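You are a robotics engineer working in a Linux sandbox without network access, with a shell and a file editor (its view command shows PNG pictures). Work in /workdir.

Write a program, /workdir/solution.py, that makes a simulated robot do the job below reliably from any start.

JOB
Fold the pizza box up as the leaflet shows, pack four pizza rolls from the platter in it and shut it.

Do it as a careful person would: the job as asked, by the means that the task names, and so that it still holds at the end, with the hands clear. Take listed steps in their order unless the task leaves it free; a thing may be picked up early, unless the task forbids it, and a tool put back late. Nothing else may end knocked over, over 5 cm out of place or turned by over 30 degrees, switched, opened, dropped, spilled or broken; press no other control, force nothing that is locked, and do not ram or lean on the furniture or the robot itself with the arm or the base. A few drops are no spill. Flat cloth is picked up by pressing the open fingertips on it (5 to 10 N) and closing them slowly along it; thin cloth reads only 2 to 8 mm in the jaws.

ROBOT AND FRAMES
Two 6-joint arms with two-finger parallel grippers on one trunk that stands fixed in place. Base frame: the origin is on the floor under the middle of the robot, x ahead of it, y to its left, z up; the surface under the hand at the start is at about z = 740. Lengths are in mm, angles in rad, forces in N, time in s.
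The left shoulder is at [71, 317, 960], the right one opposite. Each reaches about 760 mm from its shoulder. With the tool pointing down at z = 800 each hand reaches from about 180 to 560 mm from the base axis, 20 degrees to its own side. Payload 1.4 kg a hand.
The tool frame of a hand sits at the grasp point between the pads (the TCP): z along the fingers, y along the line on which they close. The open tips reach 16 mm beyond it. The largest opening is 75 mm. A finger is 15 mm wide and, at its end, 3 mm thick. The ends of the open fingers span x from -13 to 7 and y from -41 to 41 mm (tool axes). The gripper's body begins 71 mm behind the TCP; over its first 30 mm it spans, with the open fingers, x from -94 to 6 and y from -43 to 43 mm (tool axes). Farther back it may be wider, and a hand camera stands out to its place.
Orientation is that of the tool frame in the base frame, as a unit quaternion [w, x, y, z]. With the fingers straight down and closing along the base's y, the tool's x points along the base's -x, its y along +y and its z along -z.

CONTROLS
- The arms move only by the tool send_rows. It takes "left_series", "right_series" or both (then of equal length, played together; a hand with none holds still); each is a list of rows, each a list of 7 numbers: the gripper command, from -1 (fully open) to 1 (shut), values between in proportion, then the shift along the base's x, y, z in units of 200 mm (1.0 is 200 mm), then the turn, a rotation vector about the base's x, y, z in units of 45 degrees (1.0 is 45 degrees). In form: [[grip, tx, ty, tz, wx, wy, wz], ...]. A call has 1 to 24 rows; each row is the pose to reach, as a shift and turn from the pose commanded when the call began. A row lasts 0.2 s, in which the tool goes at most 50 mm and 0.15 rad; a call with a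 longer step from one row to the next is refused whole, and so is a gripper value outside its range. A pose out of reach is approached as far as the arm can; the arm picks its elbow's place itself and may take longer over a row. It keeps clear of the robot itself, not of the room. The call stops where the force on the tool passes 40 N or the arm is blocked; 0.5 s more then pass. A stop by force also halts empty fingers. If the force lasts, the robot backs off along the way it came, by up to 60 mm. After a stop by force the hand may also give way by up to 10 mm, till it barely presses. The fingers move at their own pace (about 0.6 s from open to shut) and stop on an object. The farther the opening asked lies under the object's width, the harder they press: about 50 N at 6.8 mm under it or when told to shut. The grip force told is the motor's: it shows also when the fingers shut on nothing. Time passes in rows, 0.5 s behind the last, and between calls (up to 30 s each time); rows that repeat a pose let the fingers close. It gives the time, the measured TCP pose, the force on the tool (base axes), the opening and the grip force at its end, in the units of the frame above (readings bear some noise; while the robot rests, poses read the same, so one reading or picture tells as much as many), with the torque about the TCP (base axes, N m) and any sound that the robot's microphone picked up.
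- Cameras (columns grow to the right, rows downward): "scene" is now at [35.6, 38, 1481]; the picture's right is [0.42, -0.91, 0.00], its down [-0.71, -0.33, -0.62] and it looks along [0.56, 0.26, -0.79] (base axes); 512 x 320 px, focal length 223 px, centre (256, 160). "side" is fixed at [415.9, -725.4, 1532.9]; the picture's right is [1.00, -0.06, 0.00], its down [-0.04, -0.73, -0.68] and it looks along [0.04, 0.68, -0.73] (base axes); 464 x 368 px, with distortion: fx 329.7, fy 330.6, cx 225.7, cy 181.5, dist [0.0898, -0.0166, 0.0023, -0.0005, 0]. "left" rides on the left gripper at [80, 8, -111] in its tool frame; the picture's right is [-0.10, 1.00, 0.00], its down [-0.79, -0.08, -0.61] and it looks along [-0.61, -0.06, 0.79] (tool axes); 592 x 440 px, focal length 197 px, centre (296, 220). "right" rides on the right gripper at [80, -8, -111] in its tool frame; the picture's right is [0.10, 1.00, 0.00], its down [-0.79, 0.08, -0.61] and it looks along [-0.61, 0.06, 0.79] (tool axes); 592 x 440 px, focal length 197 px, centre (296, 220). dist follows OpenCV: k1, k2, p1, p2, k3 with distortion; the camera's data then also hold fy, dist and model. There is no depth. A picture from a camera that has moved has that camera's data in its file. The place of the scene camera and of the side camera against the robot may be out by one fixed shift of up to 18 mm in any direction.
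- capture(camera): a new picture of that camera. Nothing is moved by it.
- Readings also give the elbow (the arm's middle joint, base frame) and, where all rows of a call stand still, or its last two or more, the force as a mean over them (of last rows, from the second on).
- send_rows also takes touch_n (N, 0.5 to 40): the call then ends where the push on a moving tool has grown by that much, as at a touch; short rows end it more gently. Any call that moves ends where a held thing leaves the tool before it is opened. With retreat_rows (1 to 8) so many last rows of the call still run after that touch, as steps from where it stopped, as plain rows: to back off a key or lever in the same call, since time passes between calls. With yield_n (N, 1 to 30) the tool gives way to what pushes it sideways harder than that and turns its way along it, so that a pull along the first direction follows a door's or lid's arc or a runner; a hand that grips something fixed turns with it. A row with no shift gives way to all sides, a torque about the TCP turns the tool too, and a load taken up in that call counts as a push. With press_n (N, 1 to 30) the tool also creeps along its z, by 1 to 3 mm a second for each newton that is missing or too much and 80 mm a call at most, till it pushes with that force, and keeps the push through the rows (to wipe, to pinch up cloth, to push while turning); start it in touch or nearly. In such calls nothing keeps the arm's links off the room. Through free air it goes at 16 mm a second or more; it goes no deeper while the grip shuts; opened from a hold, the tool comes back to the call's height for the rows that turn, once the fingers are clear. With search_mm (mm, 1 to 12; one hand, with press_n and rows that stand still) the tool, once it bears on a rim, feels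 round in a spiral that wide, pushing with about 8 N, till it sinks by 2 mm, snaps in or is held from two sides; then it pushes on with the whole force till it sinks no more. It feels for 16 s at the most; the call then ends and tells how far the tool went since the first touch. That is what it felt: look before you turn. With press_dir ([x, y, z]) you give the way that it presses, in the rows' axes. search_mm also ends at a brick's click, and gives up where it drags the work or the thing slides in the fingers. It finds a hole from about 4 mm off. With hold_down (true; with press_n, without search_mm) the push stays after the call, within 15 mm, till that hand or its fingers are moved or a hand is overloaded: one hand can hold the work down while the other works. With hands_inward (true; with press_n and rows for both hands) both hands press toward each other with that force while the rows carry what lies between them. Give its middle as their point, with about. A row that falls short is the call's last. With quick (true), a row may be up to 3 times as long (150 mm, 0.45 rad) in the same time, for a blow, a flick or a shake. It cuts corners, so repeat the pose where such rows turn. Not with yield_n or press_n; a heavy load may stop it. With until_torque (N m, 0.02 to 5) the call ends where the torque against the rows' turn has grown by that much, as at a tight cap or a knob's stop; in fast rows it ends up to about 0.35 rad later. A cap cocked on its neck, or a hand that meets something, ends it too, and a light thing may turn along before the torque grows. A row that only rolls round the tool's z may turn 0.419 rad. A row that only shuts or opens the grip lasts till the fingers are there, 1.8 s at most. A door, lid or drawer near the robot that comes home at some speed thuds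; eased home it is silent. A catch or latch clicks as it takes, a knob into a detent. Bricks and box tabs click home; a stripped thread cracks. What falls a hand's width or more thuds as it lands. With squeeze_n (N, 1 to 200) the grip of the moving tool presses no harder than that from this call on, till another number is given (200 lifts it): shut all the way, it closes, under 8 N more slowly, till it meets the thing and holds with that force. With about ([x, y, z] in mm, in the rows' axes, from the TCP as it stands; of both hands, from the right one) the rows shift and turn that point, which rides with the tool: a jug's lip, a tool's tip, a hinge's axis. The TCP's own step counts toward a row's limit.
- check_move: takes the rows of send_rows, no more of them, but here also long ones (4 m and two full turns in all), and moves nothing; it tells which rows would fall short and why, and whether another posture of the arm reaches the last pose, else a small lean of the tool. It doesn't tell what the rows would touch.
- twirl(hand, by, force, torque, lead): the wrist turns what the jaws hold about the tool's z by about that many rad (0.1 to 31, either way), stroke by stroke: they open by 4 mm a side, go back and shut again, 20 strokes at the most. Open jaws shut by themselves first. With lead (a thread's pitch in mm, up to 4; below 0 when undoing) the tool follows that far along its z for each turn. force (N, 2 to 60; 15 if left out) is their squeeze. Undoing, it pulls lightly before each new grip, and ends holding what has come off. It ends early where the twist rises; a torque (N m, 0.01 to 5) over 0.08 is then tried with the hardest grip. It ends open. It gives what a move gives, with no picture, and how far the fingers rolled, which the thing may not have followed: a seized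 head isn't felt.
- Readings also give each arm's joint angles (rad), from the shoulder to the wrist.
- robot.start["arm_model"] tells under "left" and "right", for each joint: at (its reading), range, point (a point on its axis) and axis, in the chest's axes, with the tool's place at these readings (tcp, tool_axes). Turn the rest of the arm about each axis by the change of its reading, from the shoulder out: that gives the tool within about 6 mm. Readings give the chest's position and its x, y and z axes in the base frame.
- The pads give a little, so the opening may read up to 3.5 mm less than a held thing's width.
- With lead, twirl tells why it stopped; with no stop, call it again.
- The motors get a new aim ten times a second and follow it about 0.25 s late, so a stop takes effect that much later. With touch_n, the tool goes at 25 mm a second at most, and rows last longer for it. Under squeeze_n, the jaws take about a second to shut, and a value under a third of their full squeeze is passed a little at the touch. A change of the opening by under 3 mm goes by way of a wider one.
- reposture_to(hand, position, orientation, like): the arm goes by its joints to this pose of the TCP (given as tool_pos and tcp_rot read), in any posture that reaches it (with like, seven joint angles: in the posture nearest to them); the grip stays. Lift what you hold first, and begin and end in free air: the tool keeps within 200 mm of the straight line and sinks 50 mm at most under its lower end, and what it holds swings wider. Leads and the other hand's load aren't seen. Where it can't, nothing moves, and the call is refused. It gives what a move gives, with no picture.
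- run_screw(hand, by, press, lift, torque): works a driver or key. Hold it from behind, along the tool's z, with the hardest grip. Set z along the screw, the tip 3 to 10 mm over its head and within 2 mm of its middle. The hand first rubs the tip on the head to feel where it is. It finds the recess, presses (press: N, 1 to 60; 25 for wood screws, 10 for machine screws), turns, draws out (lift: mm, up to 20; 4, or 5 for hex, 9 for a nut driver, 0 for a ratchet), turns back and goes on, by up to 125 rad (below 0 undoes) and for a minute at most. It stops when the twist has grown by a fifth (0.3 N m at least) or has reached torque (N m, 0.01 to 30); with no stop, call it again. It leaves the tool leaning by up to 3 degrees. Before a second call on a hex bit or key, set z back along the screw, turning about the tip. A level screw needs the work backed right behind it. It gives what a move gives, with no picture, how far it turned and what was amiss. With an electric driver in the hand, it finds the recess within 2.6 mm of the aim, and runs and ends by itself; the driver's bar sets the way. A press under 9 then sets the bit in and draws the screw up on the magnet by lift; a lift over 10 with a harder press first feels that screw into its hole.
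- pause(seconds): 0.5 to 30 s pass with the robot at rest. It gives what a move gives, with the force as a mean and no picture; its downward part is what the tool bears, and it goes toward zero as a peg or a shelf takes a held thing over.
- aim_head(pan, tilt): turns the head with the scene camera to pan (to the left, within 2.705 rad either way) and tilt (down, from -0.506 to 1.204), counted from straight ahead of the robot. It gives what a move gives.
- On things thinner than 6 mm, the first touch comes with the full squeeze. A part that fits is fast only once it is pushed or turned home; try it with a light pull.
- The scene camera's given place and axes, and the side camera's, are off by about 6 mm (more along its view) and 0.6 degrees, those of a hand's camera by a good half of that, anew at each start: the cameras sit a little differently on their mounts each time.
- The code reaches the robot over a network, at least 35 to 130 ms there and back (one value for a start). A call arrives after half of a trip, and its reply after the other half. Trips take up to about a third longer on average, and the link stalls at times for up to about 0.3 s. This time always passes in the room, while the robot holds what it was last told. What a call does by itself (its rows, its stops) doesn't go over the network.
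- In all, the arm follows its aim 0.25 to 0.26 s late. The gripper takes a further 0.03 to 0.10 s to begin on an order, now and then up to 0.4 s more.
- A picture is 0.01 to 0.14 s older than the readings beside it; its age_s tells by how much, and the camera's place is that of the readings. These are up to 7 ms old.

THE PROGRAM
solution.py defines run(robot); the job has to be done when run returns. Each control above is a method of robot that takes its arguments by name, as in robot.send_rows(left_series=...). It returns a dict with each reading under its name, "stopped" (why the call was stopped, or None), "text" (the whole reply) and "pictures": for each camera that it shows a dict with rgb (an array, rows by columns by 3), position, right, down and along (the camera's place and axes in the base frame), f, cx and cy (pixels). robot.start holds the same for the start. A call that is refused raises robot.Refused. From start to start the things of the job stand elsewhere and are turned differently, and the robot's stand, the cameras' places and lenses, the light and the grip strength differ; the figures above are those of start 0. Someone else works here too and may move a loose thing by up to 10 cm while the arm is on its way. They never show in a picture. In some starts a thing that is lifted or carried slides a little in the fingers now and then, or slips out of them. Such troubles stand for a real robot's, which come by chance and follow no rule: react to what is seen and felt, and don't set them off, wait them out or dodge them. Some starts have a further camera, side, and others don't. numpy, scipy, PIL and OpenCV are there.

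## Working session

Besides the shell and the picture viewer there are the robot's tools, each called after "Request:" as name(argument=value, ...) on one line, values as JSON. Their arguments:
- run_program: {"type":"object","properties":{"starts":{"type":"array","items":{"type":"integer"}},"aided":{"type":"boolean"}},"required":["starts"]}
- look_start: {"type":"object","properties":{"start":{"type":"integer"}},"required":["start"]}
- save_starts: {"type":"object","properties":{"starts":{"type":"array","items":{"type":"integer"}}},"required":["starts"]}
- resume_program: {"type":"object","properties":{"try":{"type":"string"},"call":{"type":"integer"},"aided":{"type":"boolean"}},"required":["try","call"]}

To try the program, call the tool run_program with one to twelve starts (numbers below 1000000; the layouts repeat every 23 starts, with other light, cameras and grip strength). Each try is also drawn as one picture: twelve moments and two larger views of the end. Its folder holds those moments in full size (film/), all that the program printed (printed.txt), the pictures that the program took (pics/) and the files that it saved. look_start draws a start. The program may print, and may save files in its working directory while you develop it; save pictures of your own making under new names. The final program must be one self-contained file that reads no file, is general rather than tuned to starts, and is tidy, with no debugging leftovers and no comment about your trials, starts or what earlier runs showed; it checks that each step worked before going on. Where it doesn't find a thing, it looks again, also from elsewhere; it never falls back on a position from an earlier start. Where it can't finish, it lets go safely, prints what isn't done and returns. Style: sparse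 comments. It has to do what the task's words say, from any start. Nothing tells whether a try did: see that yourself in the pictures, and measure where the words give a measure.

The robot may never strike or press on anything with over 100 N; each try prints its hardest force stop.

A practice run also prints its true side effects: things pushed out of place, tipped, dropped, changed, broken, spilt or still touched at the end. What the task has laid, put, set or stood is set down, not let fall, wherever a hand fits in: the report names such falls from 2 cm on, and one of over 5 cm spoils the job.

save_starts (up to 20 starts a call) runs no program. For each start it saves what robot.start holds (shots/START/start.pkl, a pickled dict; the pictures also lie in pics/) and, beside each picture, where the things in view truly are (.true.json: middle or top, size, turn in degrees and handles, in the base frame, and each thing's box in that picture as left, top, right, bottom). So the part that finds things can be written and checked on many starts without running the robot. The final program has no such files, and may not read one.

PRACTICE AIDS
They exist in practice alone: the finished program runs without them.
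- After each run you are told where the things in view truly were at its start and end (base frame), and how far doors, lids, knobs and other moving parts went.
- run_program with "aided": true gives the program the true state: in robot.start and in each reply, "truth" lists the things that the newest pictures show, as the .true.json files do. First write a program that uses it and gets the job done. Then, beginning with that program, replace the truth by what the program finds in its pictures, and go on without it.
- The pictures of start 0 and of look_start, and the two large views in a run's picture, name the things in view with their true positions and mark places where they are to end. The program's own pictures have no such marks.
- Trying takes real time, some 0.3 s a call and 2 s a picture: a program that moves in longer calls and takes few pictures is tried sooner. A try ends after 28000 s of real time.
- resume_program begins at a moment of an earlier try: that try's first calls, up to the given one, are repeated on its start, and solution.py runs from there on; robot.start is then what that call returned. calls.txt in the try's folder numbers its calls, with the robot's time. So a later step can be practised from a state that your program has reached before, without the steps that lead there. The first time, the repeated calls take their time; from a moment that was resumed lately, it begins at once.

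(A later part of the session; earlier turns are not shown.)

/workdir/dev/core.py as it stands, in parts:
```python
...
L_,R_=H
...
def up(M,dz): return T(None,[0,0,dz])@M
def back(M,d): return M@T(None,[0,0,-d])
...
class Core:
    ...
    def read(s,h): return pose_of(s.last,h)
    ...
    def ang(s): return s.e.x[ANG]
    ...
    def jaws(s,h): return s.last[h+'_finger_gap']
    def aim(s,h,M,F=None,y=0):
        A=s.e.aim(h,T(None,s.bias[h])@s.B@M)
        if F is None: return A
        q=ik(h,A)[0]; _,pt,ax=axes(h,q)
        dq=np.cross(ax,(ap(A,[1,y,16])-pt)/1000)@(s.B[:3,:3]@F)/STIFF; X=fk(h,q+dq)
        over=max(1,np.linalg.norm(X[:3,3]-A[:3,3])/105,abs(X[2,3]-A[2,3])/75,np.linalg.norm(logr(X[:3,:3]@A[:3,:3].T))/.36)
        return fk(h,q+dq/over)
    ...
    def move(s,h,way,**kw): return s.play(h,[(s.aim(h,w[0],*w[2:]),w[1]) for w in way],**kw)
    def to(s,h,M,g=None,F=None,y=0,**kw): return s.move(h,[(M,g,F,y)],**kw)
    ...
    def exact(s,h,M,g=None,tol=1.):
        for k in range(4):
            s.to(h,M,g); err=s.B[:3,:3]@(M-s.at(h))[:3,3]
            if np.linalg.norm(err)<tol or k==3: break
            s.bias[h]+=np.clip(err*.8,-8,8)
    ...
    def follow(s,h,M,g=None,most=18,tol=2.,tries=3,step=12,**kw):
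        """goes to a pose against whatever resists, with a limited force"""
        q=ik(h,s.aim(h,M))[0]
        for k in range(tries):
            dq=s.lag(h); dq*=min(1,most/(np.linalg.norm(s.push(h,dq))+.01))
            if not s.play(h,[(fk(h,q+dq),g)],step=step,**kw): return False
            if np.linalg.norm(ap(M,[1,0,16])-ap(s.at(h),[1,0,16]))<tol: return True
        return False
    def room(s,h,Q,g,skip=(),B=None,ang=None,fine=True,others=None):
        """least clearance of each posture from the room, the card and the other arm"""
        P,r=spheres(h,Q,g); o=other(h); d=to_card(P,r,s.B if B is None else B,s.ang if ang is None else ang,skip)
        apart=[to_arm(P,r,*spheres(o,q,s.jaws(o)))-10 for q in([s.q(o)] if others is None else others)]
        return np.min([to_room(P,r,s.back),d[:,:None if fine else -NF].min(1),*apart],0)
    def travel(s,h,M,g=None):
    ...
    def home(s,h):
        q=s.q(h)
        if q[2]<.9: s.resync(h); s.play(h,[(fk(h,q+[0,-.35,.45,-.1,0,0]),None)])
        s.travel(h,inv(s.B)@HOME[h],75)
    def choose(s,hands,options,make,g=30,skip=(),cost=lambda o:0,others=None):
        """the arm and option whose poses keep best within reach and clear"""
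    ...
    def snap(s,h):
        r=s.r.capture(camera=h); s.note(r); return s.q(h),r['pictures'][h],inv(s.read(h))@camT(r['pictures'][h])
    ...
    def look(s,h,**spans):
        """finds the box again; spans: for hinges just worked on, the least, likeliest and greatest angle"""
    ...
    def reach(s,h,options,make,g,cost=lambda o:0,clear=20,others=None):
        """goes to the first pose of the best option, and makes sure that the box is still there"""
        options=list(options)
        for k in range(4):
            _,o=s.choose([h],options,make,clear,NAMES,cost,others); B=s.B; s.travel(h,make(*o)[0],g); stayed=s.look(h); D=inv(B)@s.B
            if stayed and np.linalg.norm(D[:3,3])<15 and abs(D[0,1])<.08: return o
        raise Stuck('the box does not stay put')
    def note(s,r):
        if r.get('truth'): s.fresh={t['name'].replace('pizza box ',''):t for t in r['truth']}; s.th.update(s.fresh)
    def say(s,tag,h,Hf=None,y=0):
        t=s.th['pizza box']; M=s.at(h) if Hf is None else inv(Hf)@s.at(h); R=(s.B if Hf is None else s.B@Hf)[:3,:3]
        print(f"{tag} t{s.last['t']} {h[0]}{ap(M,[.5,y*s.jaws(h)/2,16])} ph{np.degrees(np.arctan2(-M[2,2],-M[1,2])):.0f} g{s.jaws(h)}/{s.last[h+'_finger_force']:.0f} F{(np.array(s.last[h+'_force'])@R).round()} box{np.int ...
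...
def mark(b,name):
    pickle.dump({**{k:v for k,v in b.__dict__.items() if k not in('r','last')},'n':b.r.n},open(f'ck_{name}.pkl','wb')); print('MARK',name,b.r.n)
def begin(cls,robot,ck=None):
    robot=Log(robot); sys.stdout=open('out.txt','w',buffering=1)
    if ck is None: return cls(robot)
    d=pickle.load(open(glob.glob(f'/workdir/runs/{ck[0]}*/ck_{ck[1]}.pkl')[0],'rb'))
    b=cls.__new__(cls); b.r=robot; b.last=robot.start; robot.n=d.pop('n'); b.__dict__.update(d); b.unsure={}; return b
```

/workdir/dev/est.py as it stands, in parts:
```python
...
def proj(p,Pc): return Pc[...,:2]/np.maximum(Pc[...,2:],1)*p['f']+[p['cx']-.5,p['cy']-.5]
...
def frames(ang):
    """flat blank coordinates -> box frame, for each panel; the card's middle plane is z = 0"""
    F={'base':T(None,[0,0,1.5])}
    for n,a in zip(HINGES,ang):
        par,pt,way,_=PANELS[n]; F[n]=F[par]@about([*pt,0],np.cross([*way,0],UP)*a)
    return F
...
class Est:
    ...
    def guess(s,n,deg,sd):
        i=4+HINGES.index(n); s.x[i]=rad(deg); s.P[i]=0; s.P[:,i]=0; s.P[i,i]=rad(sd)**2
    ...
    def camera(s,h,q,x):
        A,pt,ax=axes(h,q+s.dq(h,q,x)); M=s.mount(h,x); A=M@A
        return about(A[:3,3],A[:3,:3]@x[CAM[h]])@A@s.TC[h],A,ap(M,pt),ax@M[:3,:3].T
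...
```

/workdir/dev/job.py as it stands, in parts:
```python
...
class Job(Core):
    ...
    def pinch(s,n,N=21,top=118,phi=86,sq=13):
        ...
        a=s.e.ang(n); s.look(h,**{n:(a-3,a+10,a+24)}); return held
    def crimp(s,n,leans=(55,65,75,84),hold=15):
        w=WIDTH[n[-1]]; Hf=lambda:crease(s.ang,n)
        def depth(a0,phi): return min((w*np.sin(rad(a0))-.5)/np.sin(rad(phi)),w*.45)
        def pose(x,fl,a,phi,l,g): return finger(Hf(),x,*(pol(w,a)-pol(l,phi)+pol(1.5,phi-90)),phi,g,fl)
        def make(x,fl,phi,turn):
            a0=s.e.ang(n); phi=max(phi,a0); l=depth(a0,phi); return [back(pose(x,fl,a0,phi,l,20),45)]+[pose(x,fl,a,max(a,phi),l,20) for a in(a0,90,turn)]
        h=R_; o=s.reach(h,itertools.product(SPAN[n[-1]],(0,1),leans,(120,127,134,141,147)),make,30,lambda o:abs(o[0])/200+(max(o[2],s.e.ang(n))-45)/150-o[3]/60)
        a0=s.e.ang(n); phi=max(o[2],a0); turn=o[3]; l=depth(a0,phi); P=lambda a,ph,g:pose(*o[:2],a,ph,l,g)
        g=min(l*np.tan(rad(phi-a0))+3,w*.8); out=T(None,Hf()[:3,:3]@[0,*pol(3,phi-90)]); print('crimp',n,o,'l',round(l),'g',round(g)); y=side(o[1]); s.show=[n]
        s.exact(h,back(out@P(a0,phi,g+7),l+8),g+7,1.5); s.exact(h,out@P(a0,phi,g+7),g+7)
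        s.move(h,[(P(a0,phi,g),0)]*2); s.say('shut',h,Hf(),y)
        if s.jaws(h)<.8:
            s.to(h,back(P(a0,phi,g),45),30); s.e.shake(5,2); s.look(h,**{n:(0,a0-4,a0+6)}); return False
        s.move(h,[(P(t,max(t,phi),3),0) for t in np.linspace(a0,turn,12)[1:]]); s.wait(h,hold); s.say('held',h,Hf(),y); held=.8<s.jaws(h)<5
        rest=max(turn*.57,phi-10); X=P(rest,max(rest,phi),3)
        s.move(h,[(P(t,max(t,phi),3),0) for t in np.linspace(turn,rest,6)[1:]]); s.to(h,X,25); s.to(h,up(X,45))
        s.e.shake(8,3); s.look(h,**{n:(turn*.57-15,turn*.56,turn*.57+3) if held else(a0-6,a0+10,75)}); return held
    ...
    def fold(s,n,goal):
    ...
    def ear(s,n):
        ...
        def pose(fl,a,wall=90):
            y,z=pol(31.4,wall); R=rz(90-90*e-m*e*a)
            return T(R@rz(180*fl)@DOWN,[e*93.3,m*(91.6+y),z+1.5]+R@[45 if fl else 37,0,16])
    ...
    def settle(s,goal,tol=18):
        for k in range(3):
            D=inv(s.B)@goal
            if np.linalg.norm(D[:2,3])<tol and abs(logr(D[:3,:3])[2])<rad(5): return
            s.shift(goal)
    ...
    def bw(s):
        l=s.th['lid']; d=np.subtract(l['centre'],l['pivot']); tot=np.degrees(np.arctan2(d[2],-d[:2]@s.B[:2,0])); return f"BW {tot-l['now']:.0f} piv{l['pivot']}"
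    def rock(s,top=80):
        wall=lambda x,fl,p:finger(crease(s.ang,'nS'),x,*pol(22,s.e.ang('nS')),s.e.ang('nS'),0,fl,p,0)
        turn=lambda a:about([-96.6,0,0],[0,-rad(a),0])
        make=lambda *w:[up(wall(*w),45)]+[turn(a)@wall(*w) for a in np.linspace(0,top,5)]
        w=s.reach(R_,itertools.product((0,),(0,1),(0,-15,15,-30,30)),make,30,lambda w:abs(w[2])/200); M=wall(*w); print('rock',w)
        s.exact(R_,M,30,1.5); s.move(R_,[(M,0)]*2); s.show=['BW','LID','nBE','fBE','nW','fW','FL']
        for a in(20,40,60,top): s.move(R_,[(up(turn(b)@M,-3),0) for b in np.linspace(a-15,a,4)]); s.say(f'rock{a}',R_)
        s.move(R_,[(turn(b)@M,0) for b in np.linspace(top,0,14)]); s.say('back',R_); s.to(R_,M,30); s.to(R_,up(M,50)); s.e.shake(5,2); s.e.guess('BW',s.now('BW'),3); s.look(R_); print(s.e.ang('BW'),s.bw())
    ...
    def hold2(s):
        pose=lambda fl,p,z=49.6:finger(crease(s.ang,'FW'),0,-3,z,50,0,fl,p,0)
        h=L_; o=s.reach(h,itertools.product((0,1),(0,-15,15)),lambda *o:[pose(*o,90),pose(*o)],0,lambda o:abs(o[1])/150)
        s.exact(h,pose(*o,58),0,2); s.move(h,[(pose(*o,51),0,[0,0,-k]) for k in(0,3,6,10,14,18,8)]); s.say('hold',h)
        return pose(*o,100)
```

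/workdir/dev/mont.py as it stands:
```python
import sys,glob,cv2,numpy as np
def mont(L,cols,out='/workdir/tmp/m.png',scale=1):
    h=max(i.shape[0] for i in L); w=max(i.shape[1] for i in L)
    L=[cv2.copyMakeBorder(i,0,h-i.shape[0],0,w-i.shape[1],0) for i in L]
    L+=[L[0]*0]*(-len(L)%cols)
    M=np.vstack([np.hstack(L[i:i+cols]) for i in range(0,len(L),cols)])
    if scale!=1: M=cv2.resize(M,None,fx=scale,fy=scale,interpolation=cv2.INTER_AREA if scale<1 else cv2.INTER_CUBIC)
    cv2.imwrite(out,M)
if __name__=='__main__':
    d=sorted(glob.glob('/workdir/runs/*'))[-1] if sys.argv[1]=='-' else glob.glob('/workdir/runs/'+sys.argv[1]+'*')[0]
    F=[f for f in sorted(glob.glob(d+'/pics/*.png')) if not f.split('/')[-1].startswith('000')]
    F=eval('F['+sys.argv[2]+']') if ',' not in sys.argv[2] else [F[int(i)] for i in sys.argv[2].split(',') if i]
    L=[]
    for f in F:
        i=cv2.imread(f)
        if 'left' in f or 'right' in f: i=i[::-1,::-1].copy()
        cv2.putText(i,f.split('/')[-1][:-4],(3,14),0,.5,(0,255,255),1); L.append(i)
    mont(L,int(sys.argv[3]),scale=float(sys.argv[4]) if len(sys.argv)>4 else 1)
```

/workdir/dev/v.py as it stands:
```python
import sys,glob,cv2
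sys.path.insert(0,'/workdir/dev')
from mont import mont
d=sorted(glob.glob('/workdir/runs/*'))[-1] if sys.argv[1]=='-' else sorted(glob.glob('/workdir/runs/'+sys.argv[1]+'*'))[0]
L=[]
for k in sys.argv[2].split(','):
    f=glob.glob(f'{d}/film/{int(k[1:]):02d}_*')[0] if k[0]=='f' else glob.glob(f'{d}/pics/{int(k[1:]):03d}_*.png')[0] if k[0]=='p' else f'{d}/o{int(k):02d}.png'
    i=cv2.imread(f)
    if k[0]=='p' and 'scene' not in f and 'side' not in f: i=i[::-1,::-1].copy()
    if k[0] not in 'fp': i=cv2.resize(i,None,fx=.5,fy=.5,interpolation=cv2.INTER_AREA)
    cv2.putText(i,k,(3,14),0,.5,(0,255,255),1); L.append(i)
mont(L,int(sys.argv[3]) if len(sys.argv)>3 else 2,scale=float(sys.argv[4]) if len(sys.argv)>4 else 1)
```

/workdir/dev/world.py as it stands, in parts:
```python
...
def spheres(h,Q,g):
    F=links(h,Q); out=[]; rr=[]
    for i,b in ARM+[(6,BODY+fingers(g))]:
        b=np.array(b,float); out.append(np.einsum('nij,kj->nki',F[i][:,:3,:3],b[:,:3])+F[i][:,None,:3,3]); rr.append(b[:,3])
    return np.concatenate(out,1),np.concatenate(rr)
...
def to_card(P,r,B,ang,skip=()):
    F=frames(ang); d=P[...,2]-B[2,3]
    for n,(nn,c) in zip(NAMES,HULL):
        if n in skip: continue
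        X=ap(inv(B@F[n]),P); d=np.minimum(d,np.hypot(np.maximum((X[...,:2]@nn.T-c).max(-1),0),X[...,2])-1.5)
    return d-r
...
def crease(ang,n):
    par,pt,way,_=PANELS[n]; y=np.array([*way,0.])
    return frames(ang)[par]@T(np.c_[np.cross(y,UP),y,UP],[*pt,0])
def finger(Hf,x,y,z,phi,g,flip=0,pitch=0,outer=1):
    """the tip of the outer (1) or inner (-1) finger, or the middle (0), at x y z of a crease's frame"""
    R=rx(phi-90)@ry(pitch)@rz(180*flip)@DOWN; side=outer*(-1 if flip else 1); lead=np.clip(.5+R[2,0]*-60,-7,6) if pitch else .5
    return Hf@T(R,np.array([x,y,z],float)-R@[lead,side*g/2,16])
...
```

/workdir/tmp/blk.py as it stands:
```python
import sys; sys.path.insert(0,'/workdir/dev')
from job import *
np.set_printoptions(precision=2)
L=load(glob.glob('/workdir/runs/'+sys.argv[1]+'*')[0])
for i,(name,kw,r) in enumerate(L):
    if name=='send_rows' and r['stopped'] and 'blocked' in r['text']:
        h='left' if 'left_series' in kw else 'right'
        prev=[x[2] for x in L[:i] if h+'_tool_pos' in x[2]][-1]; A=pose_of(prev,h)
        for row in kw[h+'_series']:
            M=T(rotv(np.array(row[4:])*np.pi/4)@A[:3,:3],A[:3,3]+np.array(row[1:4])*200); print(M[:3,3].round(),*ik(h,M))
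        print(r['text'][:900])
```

```bash
cd /workdir; python3 - <<'E'
t=open('dev/job.py').read()
t=t.replace("def crimp(s,n,leans=(55,65,75,84),hold=15):","def crimp(s,n,leans=(55,65,75,84),hold=15,turns=(120,127,134,141,147)):").replace("leans,(120,127,134,141,147)),make","leans,turns),make")
t+='''    def rolls(s,h):
        q,p,_=s.snap(h); C=s.e.camera(h,q,s.e.x)[0]; return find_rolls(p,C)
    def pack(s,places):
        h=L_; spots=[(-33,-33),(-33,33),(33,-33),(33,33)]
        def grip(xy,yaw,tilt,z):
            R=rz(yaw)@ry(-tilt)@DOWN; return T(R,np.r_[xy,z]-R@[0,0,12])
        for spot in spots:
            xy=min(places,key=lambda p:np.linalg.norm(p)); places=[p for p in places if p is not xy]
            best=[]
            for tilt in(0,12,24,36):
                a=[(min(iks(h,[s.aim(h,grip(xy,yaw,tilt,z)) for z in(13,85)])[1],.3),-abs(yaw+90)/900,yaw) for yaw in range(-180,180,15)]; a=max(a,key=lambda t:t[0]+t[1])
                for yaw in range(-180,180,15):
                    Q,m=iks(h,[s.aim(h,grip(spot,yaw,tilt,z)) for z in(11,75)])
                    c=s.room(h,Q+s.e.dq(h,Q[0],s.e.x),60,('base',),fine=False).min() if m>0 else 0
                    P,r=spheres(h,Q[:1]+s.e.dq(h,Q[0],s.e.x),60); f=to_card(P+[0,0,0],r,s.B@T(None,[0,0,0]),s.ang,('base',))[0,-NF:]; k=P[0,-NF:,2]>765
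                    best.append((min(a[0]/.25,m/.25,c/15,f[k].min()/10,1)-tilt/150-abs(yaw-a[2])/900,tilt,a[2],yaw,round(a[0],2),round(m,2),round(c),round(f[k].min())))
            _,tilt,y0,y1,*rest=max(best); print('pack',xy,spot,tilt,y0,y1,rest)
            s.travel(h,grip(xy,y0,tilt,85),75)
            seen=[ap(inv(s.B),[*p,754])[:2] for p in s.rolls(h)]; new=min(seen,key=lambda p:np.linalg.norm(p-xy)); print(' seen',np.array(seen),new-xy); xy=new
            s.exact(h,grip(xy,y0,tilt,40),75,2); s.to(h,grip(xy,y0,tilt,13),step=15); s.move(h,[(grip(xy,y0,tilt,13),0)]*2,squeeze_n=10); s.say('grip',h); g=s.jaws(h)
            s.to(h,grip(xy,y0,tilt,80)); s.say('lift',h); s.bias[h]*=0; s.to(h,grip(spot,y1,tilt,80)); s.look(h); s.exact(h,grip(spot,y1,tilt,35),None,2); s.to(h,grip(spot,y1,tilt,11),step=12); s.say('down',h)
            s.move(h,[(grip(spot,y1,tilt,11),g+10)]*2,squeeze_n=200); s.to(h,grip(spot,y1,tilt,85)); print([(ap(inv(s.B),t['centre']),t['tilt']) for t in s.last['truth'] if t['name']=='pizza roll'])
    def shut2(s,b1=89,l1=67):
        Hf=lambda:crease(s.ang,'BW'); b0=s.e.ang('BW'); pose=s.lidtip
        horn=lambda fl,p,X,z:finger(crease(s.ang*0,'FW'),0,X-96.6,z-1.5,55,0,fl,p,0)
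        arc=[(b,4) for b in np.linspace(b0,b1,5)]+[(b1,l) for l in(15,25,35,45,54,61,l1)]
        make=lambda *o:[pose(*o,b0,0,30)]+[pose(*o,*a) for a in arc+[(b1,90)]]
        _,o=s.choose([R_],itertools.product((0,1),(0,-15,15)),make,0,NAMES,lambda o:abs(o[1])/100)
        Q=iks(R_,[s.aim(R_,M) for M in make(*o)])[0]; s.travel(R_,back(make(*o)[0],60),0)
        w=s.reach(L_,itertools.product((0,1),(0,-15,15)),lambda *w:[horn(*w,125,70),horn(*w,101,38),horn(*w,81,55)],0,lambda w:abs(w[1])/200,0,Q); print('shut',o,w)
        s.exact(L_,horn(*w,101,38),0,1.5); s.to(R_,make(*o)[0]); s.show=['BW','LID','nBE','fBE','nW','fW','FL']
        for a in arc: s.follow(R_,pose(*o,*a),0,most=6,tol=4,tries=2); s.say(f'{np.round(a)} {s.bw()}',R_,Hf())
        s.o=o; s.w=w; s.e.guess('BW',90,.5); s.look(L_,LID=(55,l1,80)); print(s.e.ang('LID'),s.e.ang('FL'))
    def close2(s,b1=89):
        Hf=lambda:crease(s.ang,'BW'); o=s.o; w=s.w; pose=s.lidtip
        horn=lambda X,z:finger(crease(s.ang*0,'FW'),0,X-96.6,z-1.5,55,0,*w,0)
        X,_,z=ap(frames(s.ang)['FL'],[-367.3,0,0]); print('tip',X,z)
        s.move(L_,[(horn(X+12,45),0),(horn(X+10,z-12),0)]); s.say('ready',L_)
        for P in np.linspace([X-1,z-13],[81,55],4): s.follow(L_,horn(*P),most=6,tol=2,tries=2); s.say(f'tuck{P} {s.bw()}',L_)
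        s.snap(L_)
        for l in(74,79,84): s.follow(R_,pose(*o,b1,l),0,most=10,tol=3,tries=2); s.say(f'{l} {s.bw()}',R_,Hf())
        s.snap(L_); s.to(L_,horn(125,65)); s.say(f'out {s.bw()}',L_)
        for l in(88,92,95): s.follow(R_,pose(*o,b1,l),0,most=10,tol=3,tries=2); s.say(f'{l} {s.bw()}',R_,Hf())
        mark(s,'down')
        for dz in(5,10,20,40,70): s.to(R_,up(pose(*o,b1,90),dz),step=10); s.say(f'off{dz} {s.bw()}',R_)
        s.snap(L_)
        for t in(2,8,20,30): s.last=s.r.pause(seconds=t); s.note(s.last); s.say(f'later {s.bw()}',R_)
def find_rolls(p,C):
    R,G,B=cv2.GaussianBlur(p['rgb'].astype(np.float32),(0,0),.8).transpose(2,0,1)
    m=cv2.morphologyEx(np.uint8(((R-B)/(R+B+20)>.22)&(R>1.12*G)),cv2.MORPH_CLOSE,np.ones((3,3)))
    g=np.stack(np.meshgrid(np.arange(150,850,2.),np.arange(-500,650,2.)),-1); u=np.float32(proj(p,ap(inv(C),np.dstack([g,np.full(g.shape[:2],754)]))))
    top=cv2.morphologyEx(cv2.remap(m,u,None,cv2.INTER_NEAREST),cv2.MORPH_OPEN,cv2.getStructuringElement(cv2.MORPH_ELLIPSE,(13,13)))
    n,lab,st,c=cv2.connectedComponentsWithStats(top)
    return [c[i]*2+[150,-500] for i in range(1,n) if 1500<st[i,4]*4<4200]
'''
open('dev/job.py','w').write(t)
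E
cat > dev/exp.py <<'E'
from job import *
def run(robot):
    s=begin(Job,robot,('052','seat')); s.home(L_)
    s.settle(T(rz(90),[425,-192,740]),12)
    s.fold('fW',84); s.fold('nW',84)
    while s.e.ang('FL')<45:
        if s.e.ang('FL')<15: s.pinch('FL')
        else: s.crimp('FL',turns=(105,),hold=3)
    mark(s,'wings')
    s.settle(T(rz(90),[360,-160,740]),12); s.hold2(); s.ear('nBE'); s.home(L_); s.rock(60); s.home(R_); mark(s,'rock')
    s.pack([ap(inv(s.B),[*p,754])[:2] for p in([379,193],[506,207],[441,264],[444,136])]); mark(s,'packed')
    s.home(L_); s.shut2(); mark(s,'half'); s.close2()
E
```

```text
(no output)
```

Request:
resume_program(try="052_start58", call=217, aided=true)

```text
start 58: the program crashed; ended at 771 s after 317 calls; force stops 1, the hardest at 40 N; side effects: pizza box lid is still touched; picture: runs/058_start58/film.png
truly, at the start (base frame, mm): pizza box middle [390.0, -195.0, 741.0], turned -178.0 degrees; pizza roll middle [379.0, 193.0, 754.0], turned -41.0 degrees; pizza box inside top [390.0, -197.0, 743.0], turned -178.0 degrees; pizza roll middle [506.0, 207.0, 754.0], turned -161.0 degrees; pizza roll middle [441.0, 264.0, 754.0], turned 119.0 degrees; pizza roll middle [444.0, 136.0, 754.0], turned 39.0 degrees; pizza box right front ear middle [270.0, -76.0, 741.0], turned to -0.0 degrees (shut 90.0, open 0.0); pizza box right side middle [274.0, -199.0, 741.0], turned to 0.0 degrees (shut 90.0, open 0.0); pizza box front wall middle [386.0, -74.0, 741.0], turned to -0.0 degrees (shut 90.0, open 0.0); pizza box wall top middle [385.0, -47.0, 741.0], turned to -0.0 degrees (shut 90.0, open 0.0); pizza box inner wall middle [384.0, -20.0, 741.0], turned to 0.0 degrees (shut 90.0, open 0.0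); platter middle [443.0, 200.0, 745.0], turned -41.0 degrees; pizza box right back ear middle [278.0, -319.0, 741.0], turned to 0.0 degrees (shut 90.0, open 0.0); pizza box left front ear middle [501.0, -69.0, 741.0], turned to -0.0 degrees (shut 90.0, open 0.0); pizza box back wall middle [394.0, -316.0, 741.0], turned to -0.0 degrees (shut 90.0, open 0.0); pizza box left side middle [505.0, -192.0, 741.0], turned to 0.0 degrees (shut 90.0, open 0.0)
truly, at the end (base frame, mm): pizza box middle [331.0, -12.0, 741.0], turned -171.0 degrees; pizza roll middle [374.0, -64.0, 753.0], turned 32.0 degrees; pizza box inside top [331.0, -14.0, 743.0], turned -171.0 degrees; pizza roll middle [304.0, -72.0, 753.0], turned -62.0 degrees; pizza roll middle [365.0, 11.0, 753.0], turned 132.0 degrees; pizza roll middle [298.0, -4.0, 753.0], turned 84.0 degrees; pizza box lid middle [356.0, -163.0, 840.0], turned to 75.9 degrees (shut 90.0, open 0.0); pizza box right lid wing middle [266.0, -159.0, 845.0], turned to 87.5 degrees (shut 90.0, open 0.0); pizza box lid flap middle [355.0, -157.0, 944.0], turned to 54.1 degrees (shut 90.0, open 0.0); pizza box right back ear middle [282.0, -115.0, 766.0], turned to 89.9 degrees (shut 90.0, open 0.0); pizza box left lid wing middle [442.0, -130.0, 845.0], turned to 81.4 degrees (shut 90.0, open 0.0); pizza box back wall middle [351.0, -131.0, 745.0], turned to 8.5 degrees (shut 90.0, open 0.0); pizza box left back ear middle [411.0, -94.0, 766.0], turned to 88.1 degrees (shut 90.0, open 0.0); pizza box right side middle [240.0, -27.0, 766.0], turned to 88.5 degrees (shut 90.0, open 0.0); pizza box left side middle [422.0, 3.0, 766.0], turned to 88.5 degrees (shut 90.0, open 0.0); pizza box wall top middle [316.0, 80.0, 790.0], turned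 to 75.3 degrees (shut 90.0, open 0.0)
truly, parts that move: pizza box right front ear turns from 90 (shut) to 0 (open) degrees: -0 at the start, -0 to 90.7 on the way, 90.7 at the end; pizza box right side turns from 90 (shut) to 0 (open) degrees: 0 at the start, 0 to 89.6 on the way, 88.5 at the end; pizza box front wall turns from 90 (shut) to 0 (open) degrees: -0 at the start, -0 to 90.5 on the way, 90.5 at the end; pizza box wall top turns from 90 (shut) to 0 (open) degrees: -0 at the start, -0 to 83.9 on the way, 75.3 at the end; pizza box inner wall turns from 90 (shut) to 0 (open) degrees: 0 at the start, 0 to 109 on the way, 103.2 at the end; pizza box right back ear turns from 90 (shut) to 0 (open) degrees: 0 at the start, 0 to 108.5 on the way, 89.9 at the end; pizza box left front ear turns from 90 (shut) to 0 (open) degrees: -0 at the start, -0 to 89.6 on the way, 89.6 at the end; pizza box back wall turns from 90 (shut) to 0 (open) degrees: -0 at the start, -0.5 to 31.6 on the way, 8.5 at the end
Traceback (most recent call last):
  File "/workdir/dev/exp.py", line 12, in run
    s.home(L_); s.shut2(); mark(s,'half'); s.close2()
                ~~~~~~~^^
  File "/workdir/dev/job.py", line 209, in shut2
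    s.o=o; s.w=w; s.e.guess('BW',90,.5); s.look(L_,LID=(55,l1,80)); print(s.e.ang('LID'),s.e.ang('FL'))
                                         ~~~~~~^^^^^^^^^^^^^^^^^^^
  File "/workdir/dev/core.py", line 169, in look
    raise Stuck('the box is not to be seen')
core.Stuck: the box is not to be seen
```

```bash
cd /workdir; dev/o - 130 | cut -c1-180
```

```text
RESYNC [-1.9 11.3  5.4]
   > 366.3 ['stopped in row 5 (right hand): the arm was blocked (hand on something outside); the commanded pose is now the measured one']
pinch fW (-10, 1) N21 sq13 phi86.8 a8.6 87.0 [-23.4   1. ] g67.3/0 F[-4. 20.] | 87.4 [-16.3   0.6] g55.9/9 F[-2. 21.] | g36.6 a21.2 => 21.2
crimp fW (-10, 1, 84, 141) l 15 g 30
shut t380.0 r[-9.5  6.2 26.9] ph79 g2.2/52 F[-1. -4. 11.] box[ 402 -189  742],-4,0 fW=76
held t387.4 r[ -8.2 -14.   20.4] ph141 g1.9/52 F[-1.  1.  3.] box[ 414 -192  742],-3,0 fW=140
RESYNC [ 1.2  8.  10.7]
squeeze fW (-10, 1) d 40 end 18.7
rolled t399.7 r[-11.1 -46.1   1.1] ph121 g43.3/0 F[-2.  1. 18.] box[ 414 -194  742],-5,0 fW=107
   > 401.8 ['stopped in row 5 (right hand): the arm was blocked (hand on something outside); the commanded pose is now the measured one']
shut t401.8 r[ -8.4 -24.   14. ] ph127 g17.8/1 F[-1.  0. -0.] box[ 412 -192  742],-6,0 fW=109
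held t405.4 r[ -8.6 -25.2  13.1] ph127 g17.8/1 F[ 0.  1. -0.] box[ 412 -192  742],-6,0 fW=111
  look 48 r [76] (110, 0.87, 3.3) hand [ 0.6 -0.6  0.4] box [-2.8  3.1 -2.5] fW:97/82 
RESYNC [-1.2 24.5 15.5]
  look 49 r [113, 109, 97] (175, 0.91, 3.1) hand [ 0.4 -0.  -0.8] box [-1.9  0.3 -0.1] fW:86/82 
pinch nW (-10, 0) N21 sq13 phi86 a0.6 86.7 [-20.6   2.5] g67.7/0 F[-3. 17.] | 87.4 [-11.2   1.1] g55.5/10 F[ 4. 22.] | g36.6 a0.5 => 0.5
pinch nW (-10, 0) N21 sq13 phi85.2 a0.5 85.9 [-19.7   3. ] g67.3/0 F[ 0. 25.] | 87.4 [-8.5  1. ] g53.3/3 F[-1. 25.] | g36.3 a0.9 => 1.0
RESYNC [ 22.6 -28.6 -25.3]
pinch nW (-10, 0) N21 sq13 phi86.8 a1.0 87.4 [-22.5   2.4] g68.1/0 F[ 0. 23.] | 87.7 [-18.    1.6] g60.3/12 F[ 4. 23.] | g44.4 a40.2 => 19.7
crimp nW (20, 1, 65, 120) l 14 g 17
shut t471.6 r[17.1  0.8 17.7] ph59 g4.4/52 F[ 1.  4. 12.] box[ 437 -197  742],0,0 nW=42
held t479.2 r[ 18.8 -24.8  28. ] ph118 g1.9/52 F[-0.  0.  3.] box[ 431 -198  742],-3,0 nW=118
squeeze nW (20, 0) d 40 end 18.7
rolled t499.2 r[ 22.4 -40.    0. ] ph121 g52.9/0 F[ 1.  7. 23.] box[ 431 -197  742],-2,0 nW=88
shut t501.2 r[ 22.5 -39.9  -0.7] ph121 g17.0/0 F[ 1. 10. 23.] box[ 431 -197  742],-2,0 nW=154
held t504.8 r[ 22.4 -40.1  -0.6] ph121 g17.0/0 F[ 0.  7. 22.] box[ 431 -197  742],-2,0 nW=153
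pinch FL (0, 1) N21 sq13 phi86 a0.6 87.4 [-22.7   0.3] g67.0/0 F[ 2. 20.] | 87.0 [-21.    0.1] g60.7/9 F[ 1. 21.] | g37.7 a35.5 => 20.4
crimp FL (0, 1, 84, 105) l 14 g 30
shut t529.6 r[-0.5 14.6 28.1] ph83 g2.2/52 F[ 1. -1. 10.] box[ 434 -197  742],-2,0 FL=81
held t534.0 r[-0.6 -2.8 29.6] ph106 g1.9/52 F[0. 2. 3.] box[ 432 -196  742],-2,0 FL=106
MARK wings 380
shifted t547.9 r[-22.2 169.7  25.8] ph88 g2.2/52 F[ 1. -4. -0.] box[ 354 -157  742],0,0 nS=88
  look 65 l [35, 62, 57, 52, 28, 47, 52] (92, 0.64, 4.5) hand [-0.6 -0.   1.1] box [ 1.5 -9.2  0.2] fW:86/82 LOST
  choose -4.86 left (315, 0, 35) 0.09 -43
   > 560.4 ['left hand out of reach, approached as far as the arm can: row 7 (row 7: the arm would meet the other arm; short by 19.0 mm and 0.157 rad)']
RESYNC [  0.9  11.  -59.5]
   > 561.5 ['left hand out of reach, approached as far as the arm can: row 3 (row 3: the arm would meet the other arm; short by 6.0 mm and 0.052 rad)']
RESYNC [ -0.2   4.  -22.6]
   > 562.7 ['left hand out of reach, approached as far as the arm can: row 1 (row 1: the arm would meet the other arm; short by 7.0 mm and 0.07 rad)']
RESYNC [  25.4 -104.4    9. ]
   > 563.5 ['left hand out of reach, approached as far as the arm can: row 1 (row 1: the arm would meet the other arm; short by 16.0 mm and 0.122 rad)']
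   > 564.6 ['left hand out of reach, approached as far as the arm can: row 1 (row 1: the arm would meet the other arm; short by 31.0 mm and 0.0 rad)']
   > 565.4 ['left hand out of reach, approached as far as the arm can: row 1 (row 1: the arm would meet the other arm; short by 11.0 mm and 0.0 rad)']
   > 566.2 ['left hand out of reach, approached as far as the arm can: row 1 (row 1: the arm would meet the other arm; short by 15.0 mm and 0.0 rad)']
   > 567.0 ['left hand out of reach, approached as far as the arm can: row 1 (row 1: the arm would meet the other arm; short by 13.0 mm and 0.0 rad)']
   > 567.8 ['left hand out of reach, approached as far as the arm can: row 1 (row 1: the arm would meet the other arm; short by 8.0 mm and 0.0 rad)']
hold t567.8 l[ 10.8  26.4 150.8] ph112 g0.0/38 F[0. 0. 0.] box[ 354 -157  742],0,0 nS=88
nBE 0 0 110 t583.3 r[-81.8  57.1  32.9] ph90 g2.2/52 F[0. 0. 0.] box[ 353 -158  742],0,0 nBE=108 nS=89
  look 69 r [157] (169, 0.75, 3.0) hand [0.6 0.7 0.1] box [ 0.8  3.5 -0.4] nBE:60/72 fW:86/82 
ear nBE 60.0 71.5
RESYNC [  44.  -194.2  -60. ]
  look 70 r [97, 102, 98, 82, 42, 59, 2] (155, 0.76, 2.0) hand [ 2.1  2.1 -0.4] box [ 3.   1.6 -0.5] nBE:71/72 
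rock (0, 0, 15)
rock20 t606.9 r[-25.8  90.   55.4] ph88 g2.2/53 F[3. 1. 2.] box[ 358 -168  774],-1,17 nBE=72 BW=13 fBE=84 nW=88
rock40 t608.3 r[-45.8  86.9  77.1] ph88 g2.2/52 F[ 3. -2.  5.] box[ 361 -186  798],-1,28 nBE=73 BW=15 fBE=84 nW=88
rock60 t609.7 r[-68.1  84.1  94. ] ph87 g2.2/52 F[5. 1. 6.] box[ 362 -206  819],-1,38 nBE=73 BW=16 fBE=84 nW=88
rock60 t611.5 r[-75.1  89.4  89.7] ph87 g2.2/52 F[3. 3. 5.] box[ 357 -216  813],-1,35 nBE=74 BW=16 fBE=84 nW=88
back t614.9 r[-15.3  92.   37.5] ph89 g2.2/52 F[-6.  2. 10.] box[ 356 -172  757],-1,9 nBE=74 fBE=84 nW=88
1.9266847181928473 BW -0 piv[353.0, -299.0, 741.0]
MARK rock 433
pack [310.  -73.5] (-33, -33) 36 -90 -105 [0.3, 0.03, 8, 26]
 seen [[ 308.7  -83.8]
 [ 365.7  -22.8]
 [ 382.  -146.7]
 [ 437.4  -78.4]] [ -1.3 -10.3]
grip t631.8 l[310.2 -84.4   8.2] ph54 g45.9/6 F[-2. -1.  0.] box[ 355 -174  741],-1,0 FL=55 nW=88 LID=3
lift t633.4 l[311.5 -83.4  70. ] ph55 g40.7/7 F[-0.  1. -1.] box[ 355 -174  741],-1,0 FL=55 nW=88 LID=3 fW=82
down t638.4 l[-34.5 -35.    8.7] ph55 g40.7/7 F[5. 2. 0.] box[ 355 -174  741],-1,0 fBE=84 nBE=74 LID=3
[(array([-30.9, -22.9,  13.1]), 0), (array([ 382.6, -134.4,   14.1]), 0), (array([438.7, -68.6,  14.1]), 0), (array([366.9,  -7.6,  14.1]), 0)]
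pack [366.1  -7.7] (-33, 33) 24 -90 -120 [0.3, 0.03, 10, 5]
 seen [[ 366.2  -19.1]
 [ 382.8 -147.7]
 [ 439.2  -77.3]] [  0.1 -11.4]
grip t650.0 l[367.1 -20.2   8. ] ph66 g45.5/6 F[-0.  0. -0.] box[ 355 -174  741],-1,0 FL=55 nW=88 LID=3 fW=82
lift t651.4 l[368.2 -16.2  71. ] ph67 g40.7/7 F[ 0.  0. -1.] box[ 355 -174  741],-1,0 FL=55 nW=88 LID=3 fW=82
  look 73 l [127, 122, 120, 101, 20, 104, -39] (177, 0.64, 1.2) hand [-0.1  0.7 -0.2] box [ 0.2 -0.2 -0.1]  LOST
down t660.5 l[-33.1  32.1   9.2] ph69 g40.7/8 F[ 0. -0. -0.] box[ 355 -174  741],-1,0 nBE=74 fBE=84 LID=3
[(array([-32.6, -25. ,  13.1]), 0), (array([-28.5,  43.1,  13.1]), 0), (array([437.1, -70.3,  14.1]), 0), (array([ 381.1, -136.1,   14.1]), 0)]
pack [ 381.8 -134.5] (33, -33) 24 -90 -165 [0.3, 0.28, 28, 14]
 seen [[ 380.  -145.3]
 [ 435.7  -78.2]] [ -1.8 -10.8]
grip t671.5 l[ 381.  -147.7    7.7] ph66 g44.8/5 F[-0. -0.  1.] box[ 355 -174  741],-1,0 FL=55 nW=88 LID=3 fW=82
lift t673.0 l[ 380.4 -146.    70.6] ph67 g40.0/6 F[-0. -1. -2.] box[ 355 -174  741],-1,0 FL=55 nW=88 LID=3 fW=82 nBE=74
  look 75 l [129, 146, 123, 118, -6, -47, -45] (189, 0.72, 2.1) hand [ 0.9 -0.5  0.2] box [ 2.2 -6.6 -0. ]  
down t679.8 l[ 31.2 -34.7  10.3] ph83 g40.0/6 F[2. 1. 1.] box[ 355 -174  741],-1,0 fBE=84 nBE=74 FL=55
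[(array([-26. , -22.7,  13.1]), 0), (array([-22. ,  45.4,  13.1]), 0), (array([ 41. , -23.7,  13.1]), 0), (array([443.7, -67.8,  14.1]), 0)]
pack [437.9 -68.7] (33, 33) 12 -90 -135 [0.3, 0.09, 36, 9]
 seen [[442.1 -80. ]] [  4.2 -11.3]
grip t692.0 l[442.4 -80.8   6.9] ph78 g45.1/6 F[-0. -1.  1.] box[ 355 -174  741],-1,0 FL=55 nW=88 LID=3 fW=82 nBE=74
lift t693.5 l[443.3 -78.9  70.1] ph79 g40.3/7 F[-1. -2. -0.] box[ 355 -174  741],-1,0 FL=55 nW=88 LID=3 fW=82 nBE=74
  look 76 l [146, 144, 135, 121, 109, 119, 19] (187, 0.7, 4.5) hand [-0.1 -0.6 -0.2] box [ 1.3  2.5 -0.1]  
down t700.9 l[32.6 31.9  9.5] ph81 g40.3/7 F[-8. -5. -1.] box[ 355 -174  741],-1,0 nBE=74 fBE=84 FL=55
[(array([-28.5, -21.5,  13.1]), 0), (array([-24.6,  46.6,  13.1]), 0), (array([ 38.5, -22.4,  13.1]), 0), (array([39.4, 44.6, 13.1]), 0)]
MARK packed 488
  choose -0.04 right (1, 15) 0.19 2
shut (1, 15) (0, 0)
[3. 4.] BW 1 piv[359.0, -313.0, 742.0] t725.1 r[ -8.  211.9  16.7] ph46 g0.0/37 F[-1.  5.  0.] box[ 358 -169  741],0,0 FL=58 LID=8 nW=88 fW=82
[24.  4.] BW 15 piv[359.0, -314.0, 757.0] t728.1 r[ -4.9 179.1  96.8] ph44 g0.0/36 F[-4.  3. -2.] box[ 359 -171  743],0,1 FL=55 LID=18 nW=88 fW=82
[46.  4.] BW 20 piv[359.0, -315.0, 772.0] t730.6 r[ -5.1 137.1 155.9] ph45 g0.0/37 F[-1.  4. -1.] box[ 359 -173  749],0,4 FL=55 LID=33 nW=88 fW=82
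[67.  4.] BW 18 piv[360.0, -315.0, 765.0] t732.6 r[ -3.5  65.6 180.2] ph45 g0.0/37 F[ 2. -2. -1.] box[ 359 -173  746],0,3 FL=55 LID=63 nW=88 fW=82
[89.  4.] BW 16 piv[359.0, -315.0, 755.0] t734.5 r[ -5.1  -4.5 177.2] ph45 g0.0/37 F[ 0.  2. -0.] box[ 359 -173  742],0,0 FL=55 LID=90 nW=88 fW=82
[89 15] BW 19 piv[376.0, -308.0, 757.0] t736.4 r[-16.5 -18.  177.2] ph50 g0.0/37 F[-1.  9.  6.] box[ 366 -166  741],4,0 FL=55 LID=89 nW=88 fW=82
[89 25] BW 20 piv[389.0, -296.0, 759.0] t738.2 r[-25.3 -30.1 169.4] ph55 g0.0/37 F[-0.  9.  7.] box[ 370 -155  742],8,0 FL=55 LID=88 nW=88 fW=82
[89 35] BW 27 piv[390.0, -284.0, 780.0] t740.0 r[-26.6 -43.9 157.4] ph59 g0.0/37 F[-2. 11.  8.] box[ 370 -147  749],8,5 LID=87 FL=55 nW=88 fW=82
[89 45] BW 33 piv[397.0, -275.0, 794.0] t741.9 r[-37.9 -52.6 148.4] ph63 g0.0/37 F[-4. 16.  9.] box[ 373 -141  755],10,8 LID=85 FL=55 fW=81 nW=88 BW=25 fBE=89
[89 54] BW 30 piv[410.0, -268.0, 777.0] t743.7 r[-48.1 -53.4 133.8] ph69 g0.0/37 F[-2. 17.  7.] box[ 377 -134  747],14,3 LID=84 FL=55 fW=81 nW=88 BW=28 fBE=89
[89 61] BW 29 piv[419.0, -262.0, 765.0] t745.5 r[-55.4 -55.7 124.4] ph72 g0.0/36 F[-5. 19. 11.] box[ 380 -130  741],16,0 LID=82 FL=55 fW=81 nW=88 BW=30 fBE=89
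[89 67] BW 31 piv[419.0, -261.0, 767.0] t747.3 r[-58.5 -57.  122. ] ph75 g0.0/36 F[ 2. 18. 15.] box[ 380 -129  741],16,0 LID=81 FL=55 fW=81 nW=88 BW=32 fBE=89
  look 78 l [-35, -38, -18, 0, 29] (51, 0.48, 0.4) hand [ 0.   0.4 -0.1] box [27.4 41.4 16.7] WT:80/76 LID:67/81 fW:86/81 BW:90/32 fBE:84/89 LOST
  choose -2.14 left (0, 1, 35) 0.43 -2
RESYNC [  6.7  43.4 -12.3]
   > 753.4 ['left hand out of reach, approached as far as the arm can: row 5 (row 5: the arm would meet the other arm; short by 9.0 mm and 0.07 rad)']
RESYNC [-102.4   11.3 -135.9]
   > 754.5 ['left hand out of reach, approached as far as the arm can: row 2 (row 2: the arm would meet the other arm; short by 12.0 mm and 0.017 rad)']
  look 79 l [0, 0, 0, -1, -5, 0, 0] (0, 0.0, 0.0) hand [0. 0. 0.] box [0. 0. 0.] LID:55/67 FL:55/41 fW:86/81 BW:90/20 nBE:73/90 WT:80/75 LOST
  choose -5.33 left (0, 1, 35) -0.08 0
RESYNC [-69.6   8.7 -89.3]
REACH left -0.08
   > 756.4 ['left hand out of reach, approached as far as the arm can: row 1 (row 1: the arm would meet the other arm; short by 26.0 mm and 0.035 rad)']
RESYNC [  -8.8   34.8 -126.1]
   > 757.2 ['left hand out of reach, approached as far as the arm can: row 1 (row 1: the arm would meet the other arm; short by 33.0 mm and 0.052 rad)']
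  look 80 l [0, 0, 0, -3, 0, 0, 0] (0, 0.0, 0.0) hand [0. 0. 0.] box [0. 0. 0.] LID:55/67 FL:55/41 fW:86/81 BW:90/20 nBE:73/90 WT:80/75 LOST
RESYNC [  -8.8   34.8 -126.1]
  look 81 l [0, 0, 0, -5, -6, -5, -6] (3, 0.27, 0.0) hand [ 0. -0.  0.] box [-0.9  0.9  0.5] LID:67/71 fW:86/81 nBE:73/90 BW:90/17 WT:80/75 LOST
  choose -5.34 left (315, 0, 35) -0.08 0
REACH left -0.08
   > 770.3 ['left hand out of reach, approached as far as the arm can: row 4 (row 4: the arm would meet the other arm; short by 18.0 mm and 0.0 rad)']
RESYNC [-81.2  15.9 -67.4]
   > 771.1 ['left hand out of reach, approached as far as the arm can: row 1 (row 1: the arm would meet the other arm; short by 36.0 mm and 0.035 rad)']
  look 82 l [0, 0, 0, 0, 0, 0, 0] (7, 0.39, 0.8) hand [ 0.1  0.  -0. ] box [-5.3  1.   2.9] LID:79/76 nBE:73/90 fW:86/81 BW:90/8 WT:80/75 LOST
    s.o=o; s.w=w; s.e.guess('BW',90,.5); s.look(L_,LID=(55,l1,80)); print(s.e.ang('LID'),s.e.ang('FL'))
                                         ~~~~~~^^^^^^^^^^^^^^^^^^^
  File "/workdir/dev/core.py", line 169, in look
    raise Stuck('the box is not to be seen')
core.Stuck: the box is not to be seen
```

```bash
cd /workdir; head -22 runs/058_start58/out.txt | cut -c1-200; python3 tmp/blk.py 058 | cut -c1-220 | head -40; python3 dev/v.py 058 f4,f5,f6,f8,f9,f11 3 .8
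```

```text
  look 37 r [134] (144, 0.88, 1.1) hand [0.4 0.5 0.6] box [ 0.1 -0.1  0. ] nBE:64/72 
shifted t314.3 r[-34.3  66.   26. ] ph88 g2.2/52 F[-1.  4.  0.] box[ 413 -193  742],-1,0 nS=89
  look 38 r [150] (157, 0.92, 0.5) hand [-0.3  0.1  0.1] box [ 0.  -2.   0.1] nBE:64/72 
  look 39 r [142] (142, 1.0, 0.6) hand [0.1 0.8 0.6] box [-0.  -0.3 -0.2] nBE:64/72 
pinch fW (-10, 0) N21 sq13 phi86 a0.1 86.5 [-21.6   1.5] g67.7/0 F[ 2. 19.] | 86.9 [-16.   1.] g54.4/12 F[ 3. 18.] | g36.6 a2.7 => 2.7
  look 40 r [79] (129, 1.0, 0.2) hand [ 0.4 -0.3 -0.1] box [-0.9  0.5 -0. ] fW:3/3 nBE:64/72 
   > 353.1 ['stopped in row 5 (right hand): the arm was blocked (hand on something outside); the commanded pose is now the measured one']
pinch fW (-10, 1) N21 sq13 phi85.2 a2.7 85.4 [-21.9   2.5] g67.3/0 F[-4. 19.] | 87.0 [-6.4  0.3] g46.6/8 F[ 6. 17.] | g36.6 a8.6 => 8.6
RESYNC [-1.9 11.3  5.4]
   > 366.3 ['stopped in row 5 (right hand): the arm was blocked (hand on something outside); the commanded pose is now the measured one']
pinch fW (-10, 1) N21 sq13 phi86.8 a8.6 87.0 [-23.4   1. ] g67.3/0 F[-4. 20.] | 87.4 [-16.3   0.6] g55.9/9 F[-2. 21.] | g36.6 a21.2 => 21.2
crimp fW (-10, 1, 84, 141) l 15 g 30
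shut t380.0 r[-9.5  6.2 26.9] ph79 g2.2/52 F[-1. -4. 11.] box[ 402 -189  742],-4,0 fW=76
held t387.4 r[ -8.2 -14.   20.4] ph141 g1.9/52 F[-1.  1.  3.] box[ 414 -192  742],-3,0 fW=140
RESYNC [ 1.2  8.  10.7]
squeeze fW (-10, 1) d 40 end 18.7
rolled t399.7 r[-11.1 -46.1   1.1] ph121 g43.3/0 F[-2.  1. 18.] box[ 414 -194  742],-5,0 fW=107
   > 401.8 ['stopped in row 5 (right hand): the arm was blocked (hand on something outside); the commanded pose is now the measured one']
shut t401.8 r[ -8.4 -24.   14. ] ph127 g17.8/1 F[-1.  0. -0.] box[ 412 -192  742],-6,0 fW=109
held t405.4 r[ -8.6 -25.2  13.1] ph127 g17.8/1 F[ 0.  1. -0.] box[ 412 -192  742],-6,0 fW=111
  look 48 r [76] (110, 0.87, 3.3) hand [ 0.6 -0.6  0.4] box [-2.8  3.1 -2.5] fW:97/82 
RESYNC [-1.2 24.5 15.5]
[ 490. -419.  760.] [-0.17  0.91  1.4   0.86  1.57 -1.59] 0.46839479685068963
[ 469. -417.  762.] [-0.18  0.8   1.6   0.72  1.56 -1.58] 0.4746100702519154
[ 457. -417.  765.] [-0.19  0.7   1.77  0.57  1.56 -1.58] 0.4786244617168245
[ 452. -419.  768.] [-0.19  0.62  1.92  0.4   1.55 -1.58] 0.4811087838524599
[ 448. -420.  768.] [-0.2   0.56  2.07  0.21  1.54 -1.57] 0.48591286583963544
t: 353.1
left_tool_pos: [206.3, 617.8, 943.3]
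left_tcp_rot: [-0.012, -0.008, 1.0, 0.012]
left_force: [0.3, -0.9, 0.3]
left_wrist_torque: [0.04, -0.01, 0.02]
left_finger_gap: 75.1
left_finger_force: 0.1
left_joint angles: [-1.018, 0.38, 0.0, 1.52, 1.234, 1.604, -1.002]
left_elbow: [122.0, 399.9, 1205.0]
right_tool_pos: [496.6, -423.8, 766.4]
right_tcp_rot: [0.179, -0.64, 0.728, -0.167]
right_force: [0.6, 0.7, 0.4]
right_wrist_torque: [-0.07, -0.09, 0.03]
right_finger_gap: 36.6
right_finger_force: 0.0
right_joint angles: [-0.211, 0.627, 0.0, 2.059, -0.033, 1.484, -1.632]
right_elbow: [231.0, -336.9, 1174.1]
right joints allow a turn about the tool's z of: [3.84, -0.349]
chest position: [-0.2, -0.2, 960.2]
chest axes: [[1.0, 0.0, 0.0], [0.0, 1.0, 0.0], [0.0, 0.0, 1.0]]
head pan, tilt: [-0.11, 1.094]
stops so far: 3, the hardest at 40 N
stopped in row 5 (right hand): the arm was blocked (han
[ 477. -419.  759.] [-0.18  0.87  1.48  0.82  1.57 -1.59] 0.4718417521543359
[ 457. -417.  761.] [-0.19  0.77  1.67  0.69  1.56 -1.58] 0.47767730579228607
[ 446. -417.  763.] [-0.19  0.68  1.83  0.55  1.56 -1.58] 0.481021534332581
[ 441. -419.  766.] [-0.2   0.61  1.97  0.38  1.55 -1.58] 0.48289799025783364
[ 438. -420.  766.] [-0.21  0.55  2.1   0.2   1.54 -1.57] 0.4867223844607973
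t: 366.3
left_tool_pos: [206.3, 617.7, 943.3]
left_tcp_rot: [-0.011, -0.008, 1.0, 0.011]
left_force: [-0.4, 1.2, -0.3]
left_wrist_torque: [0.01, -0.01, 0.01]
left_finger_gap: 75.1
left_finger_force: 0.1
```

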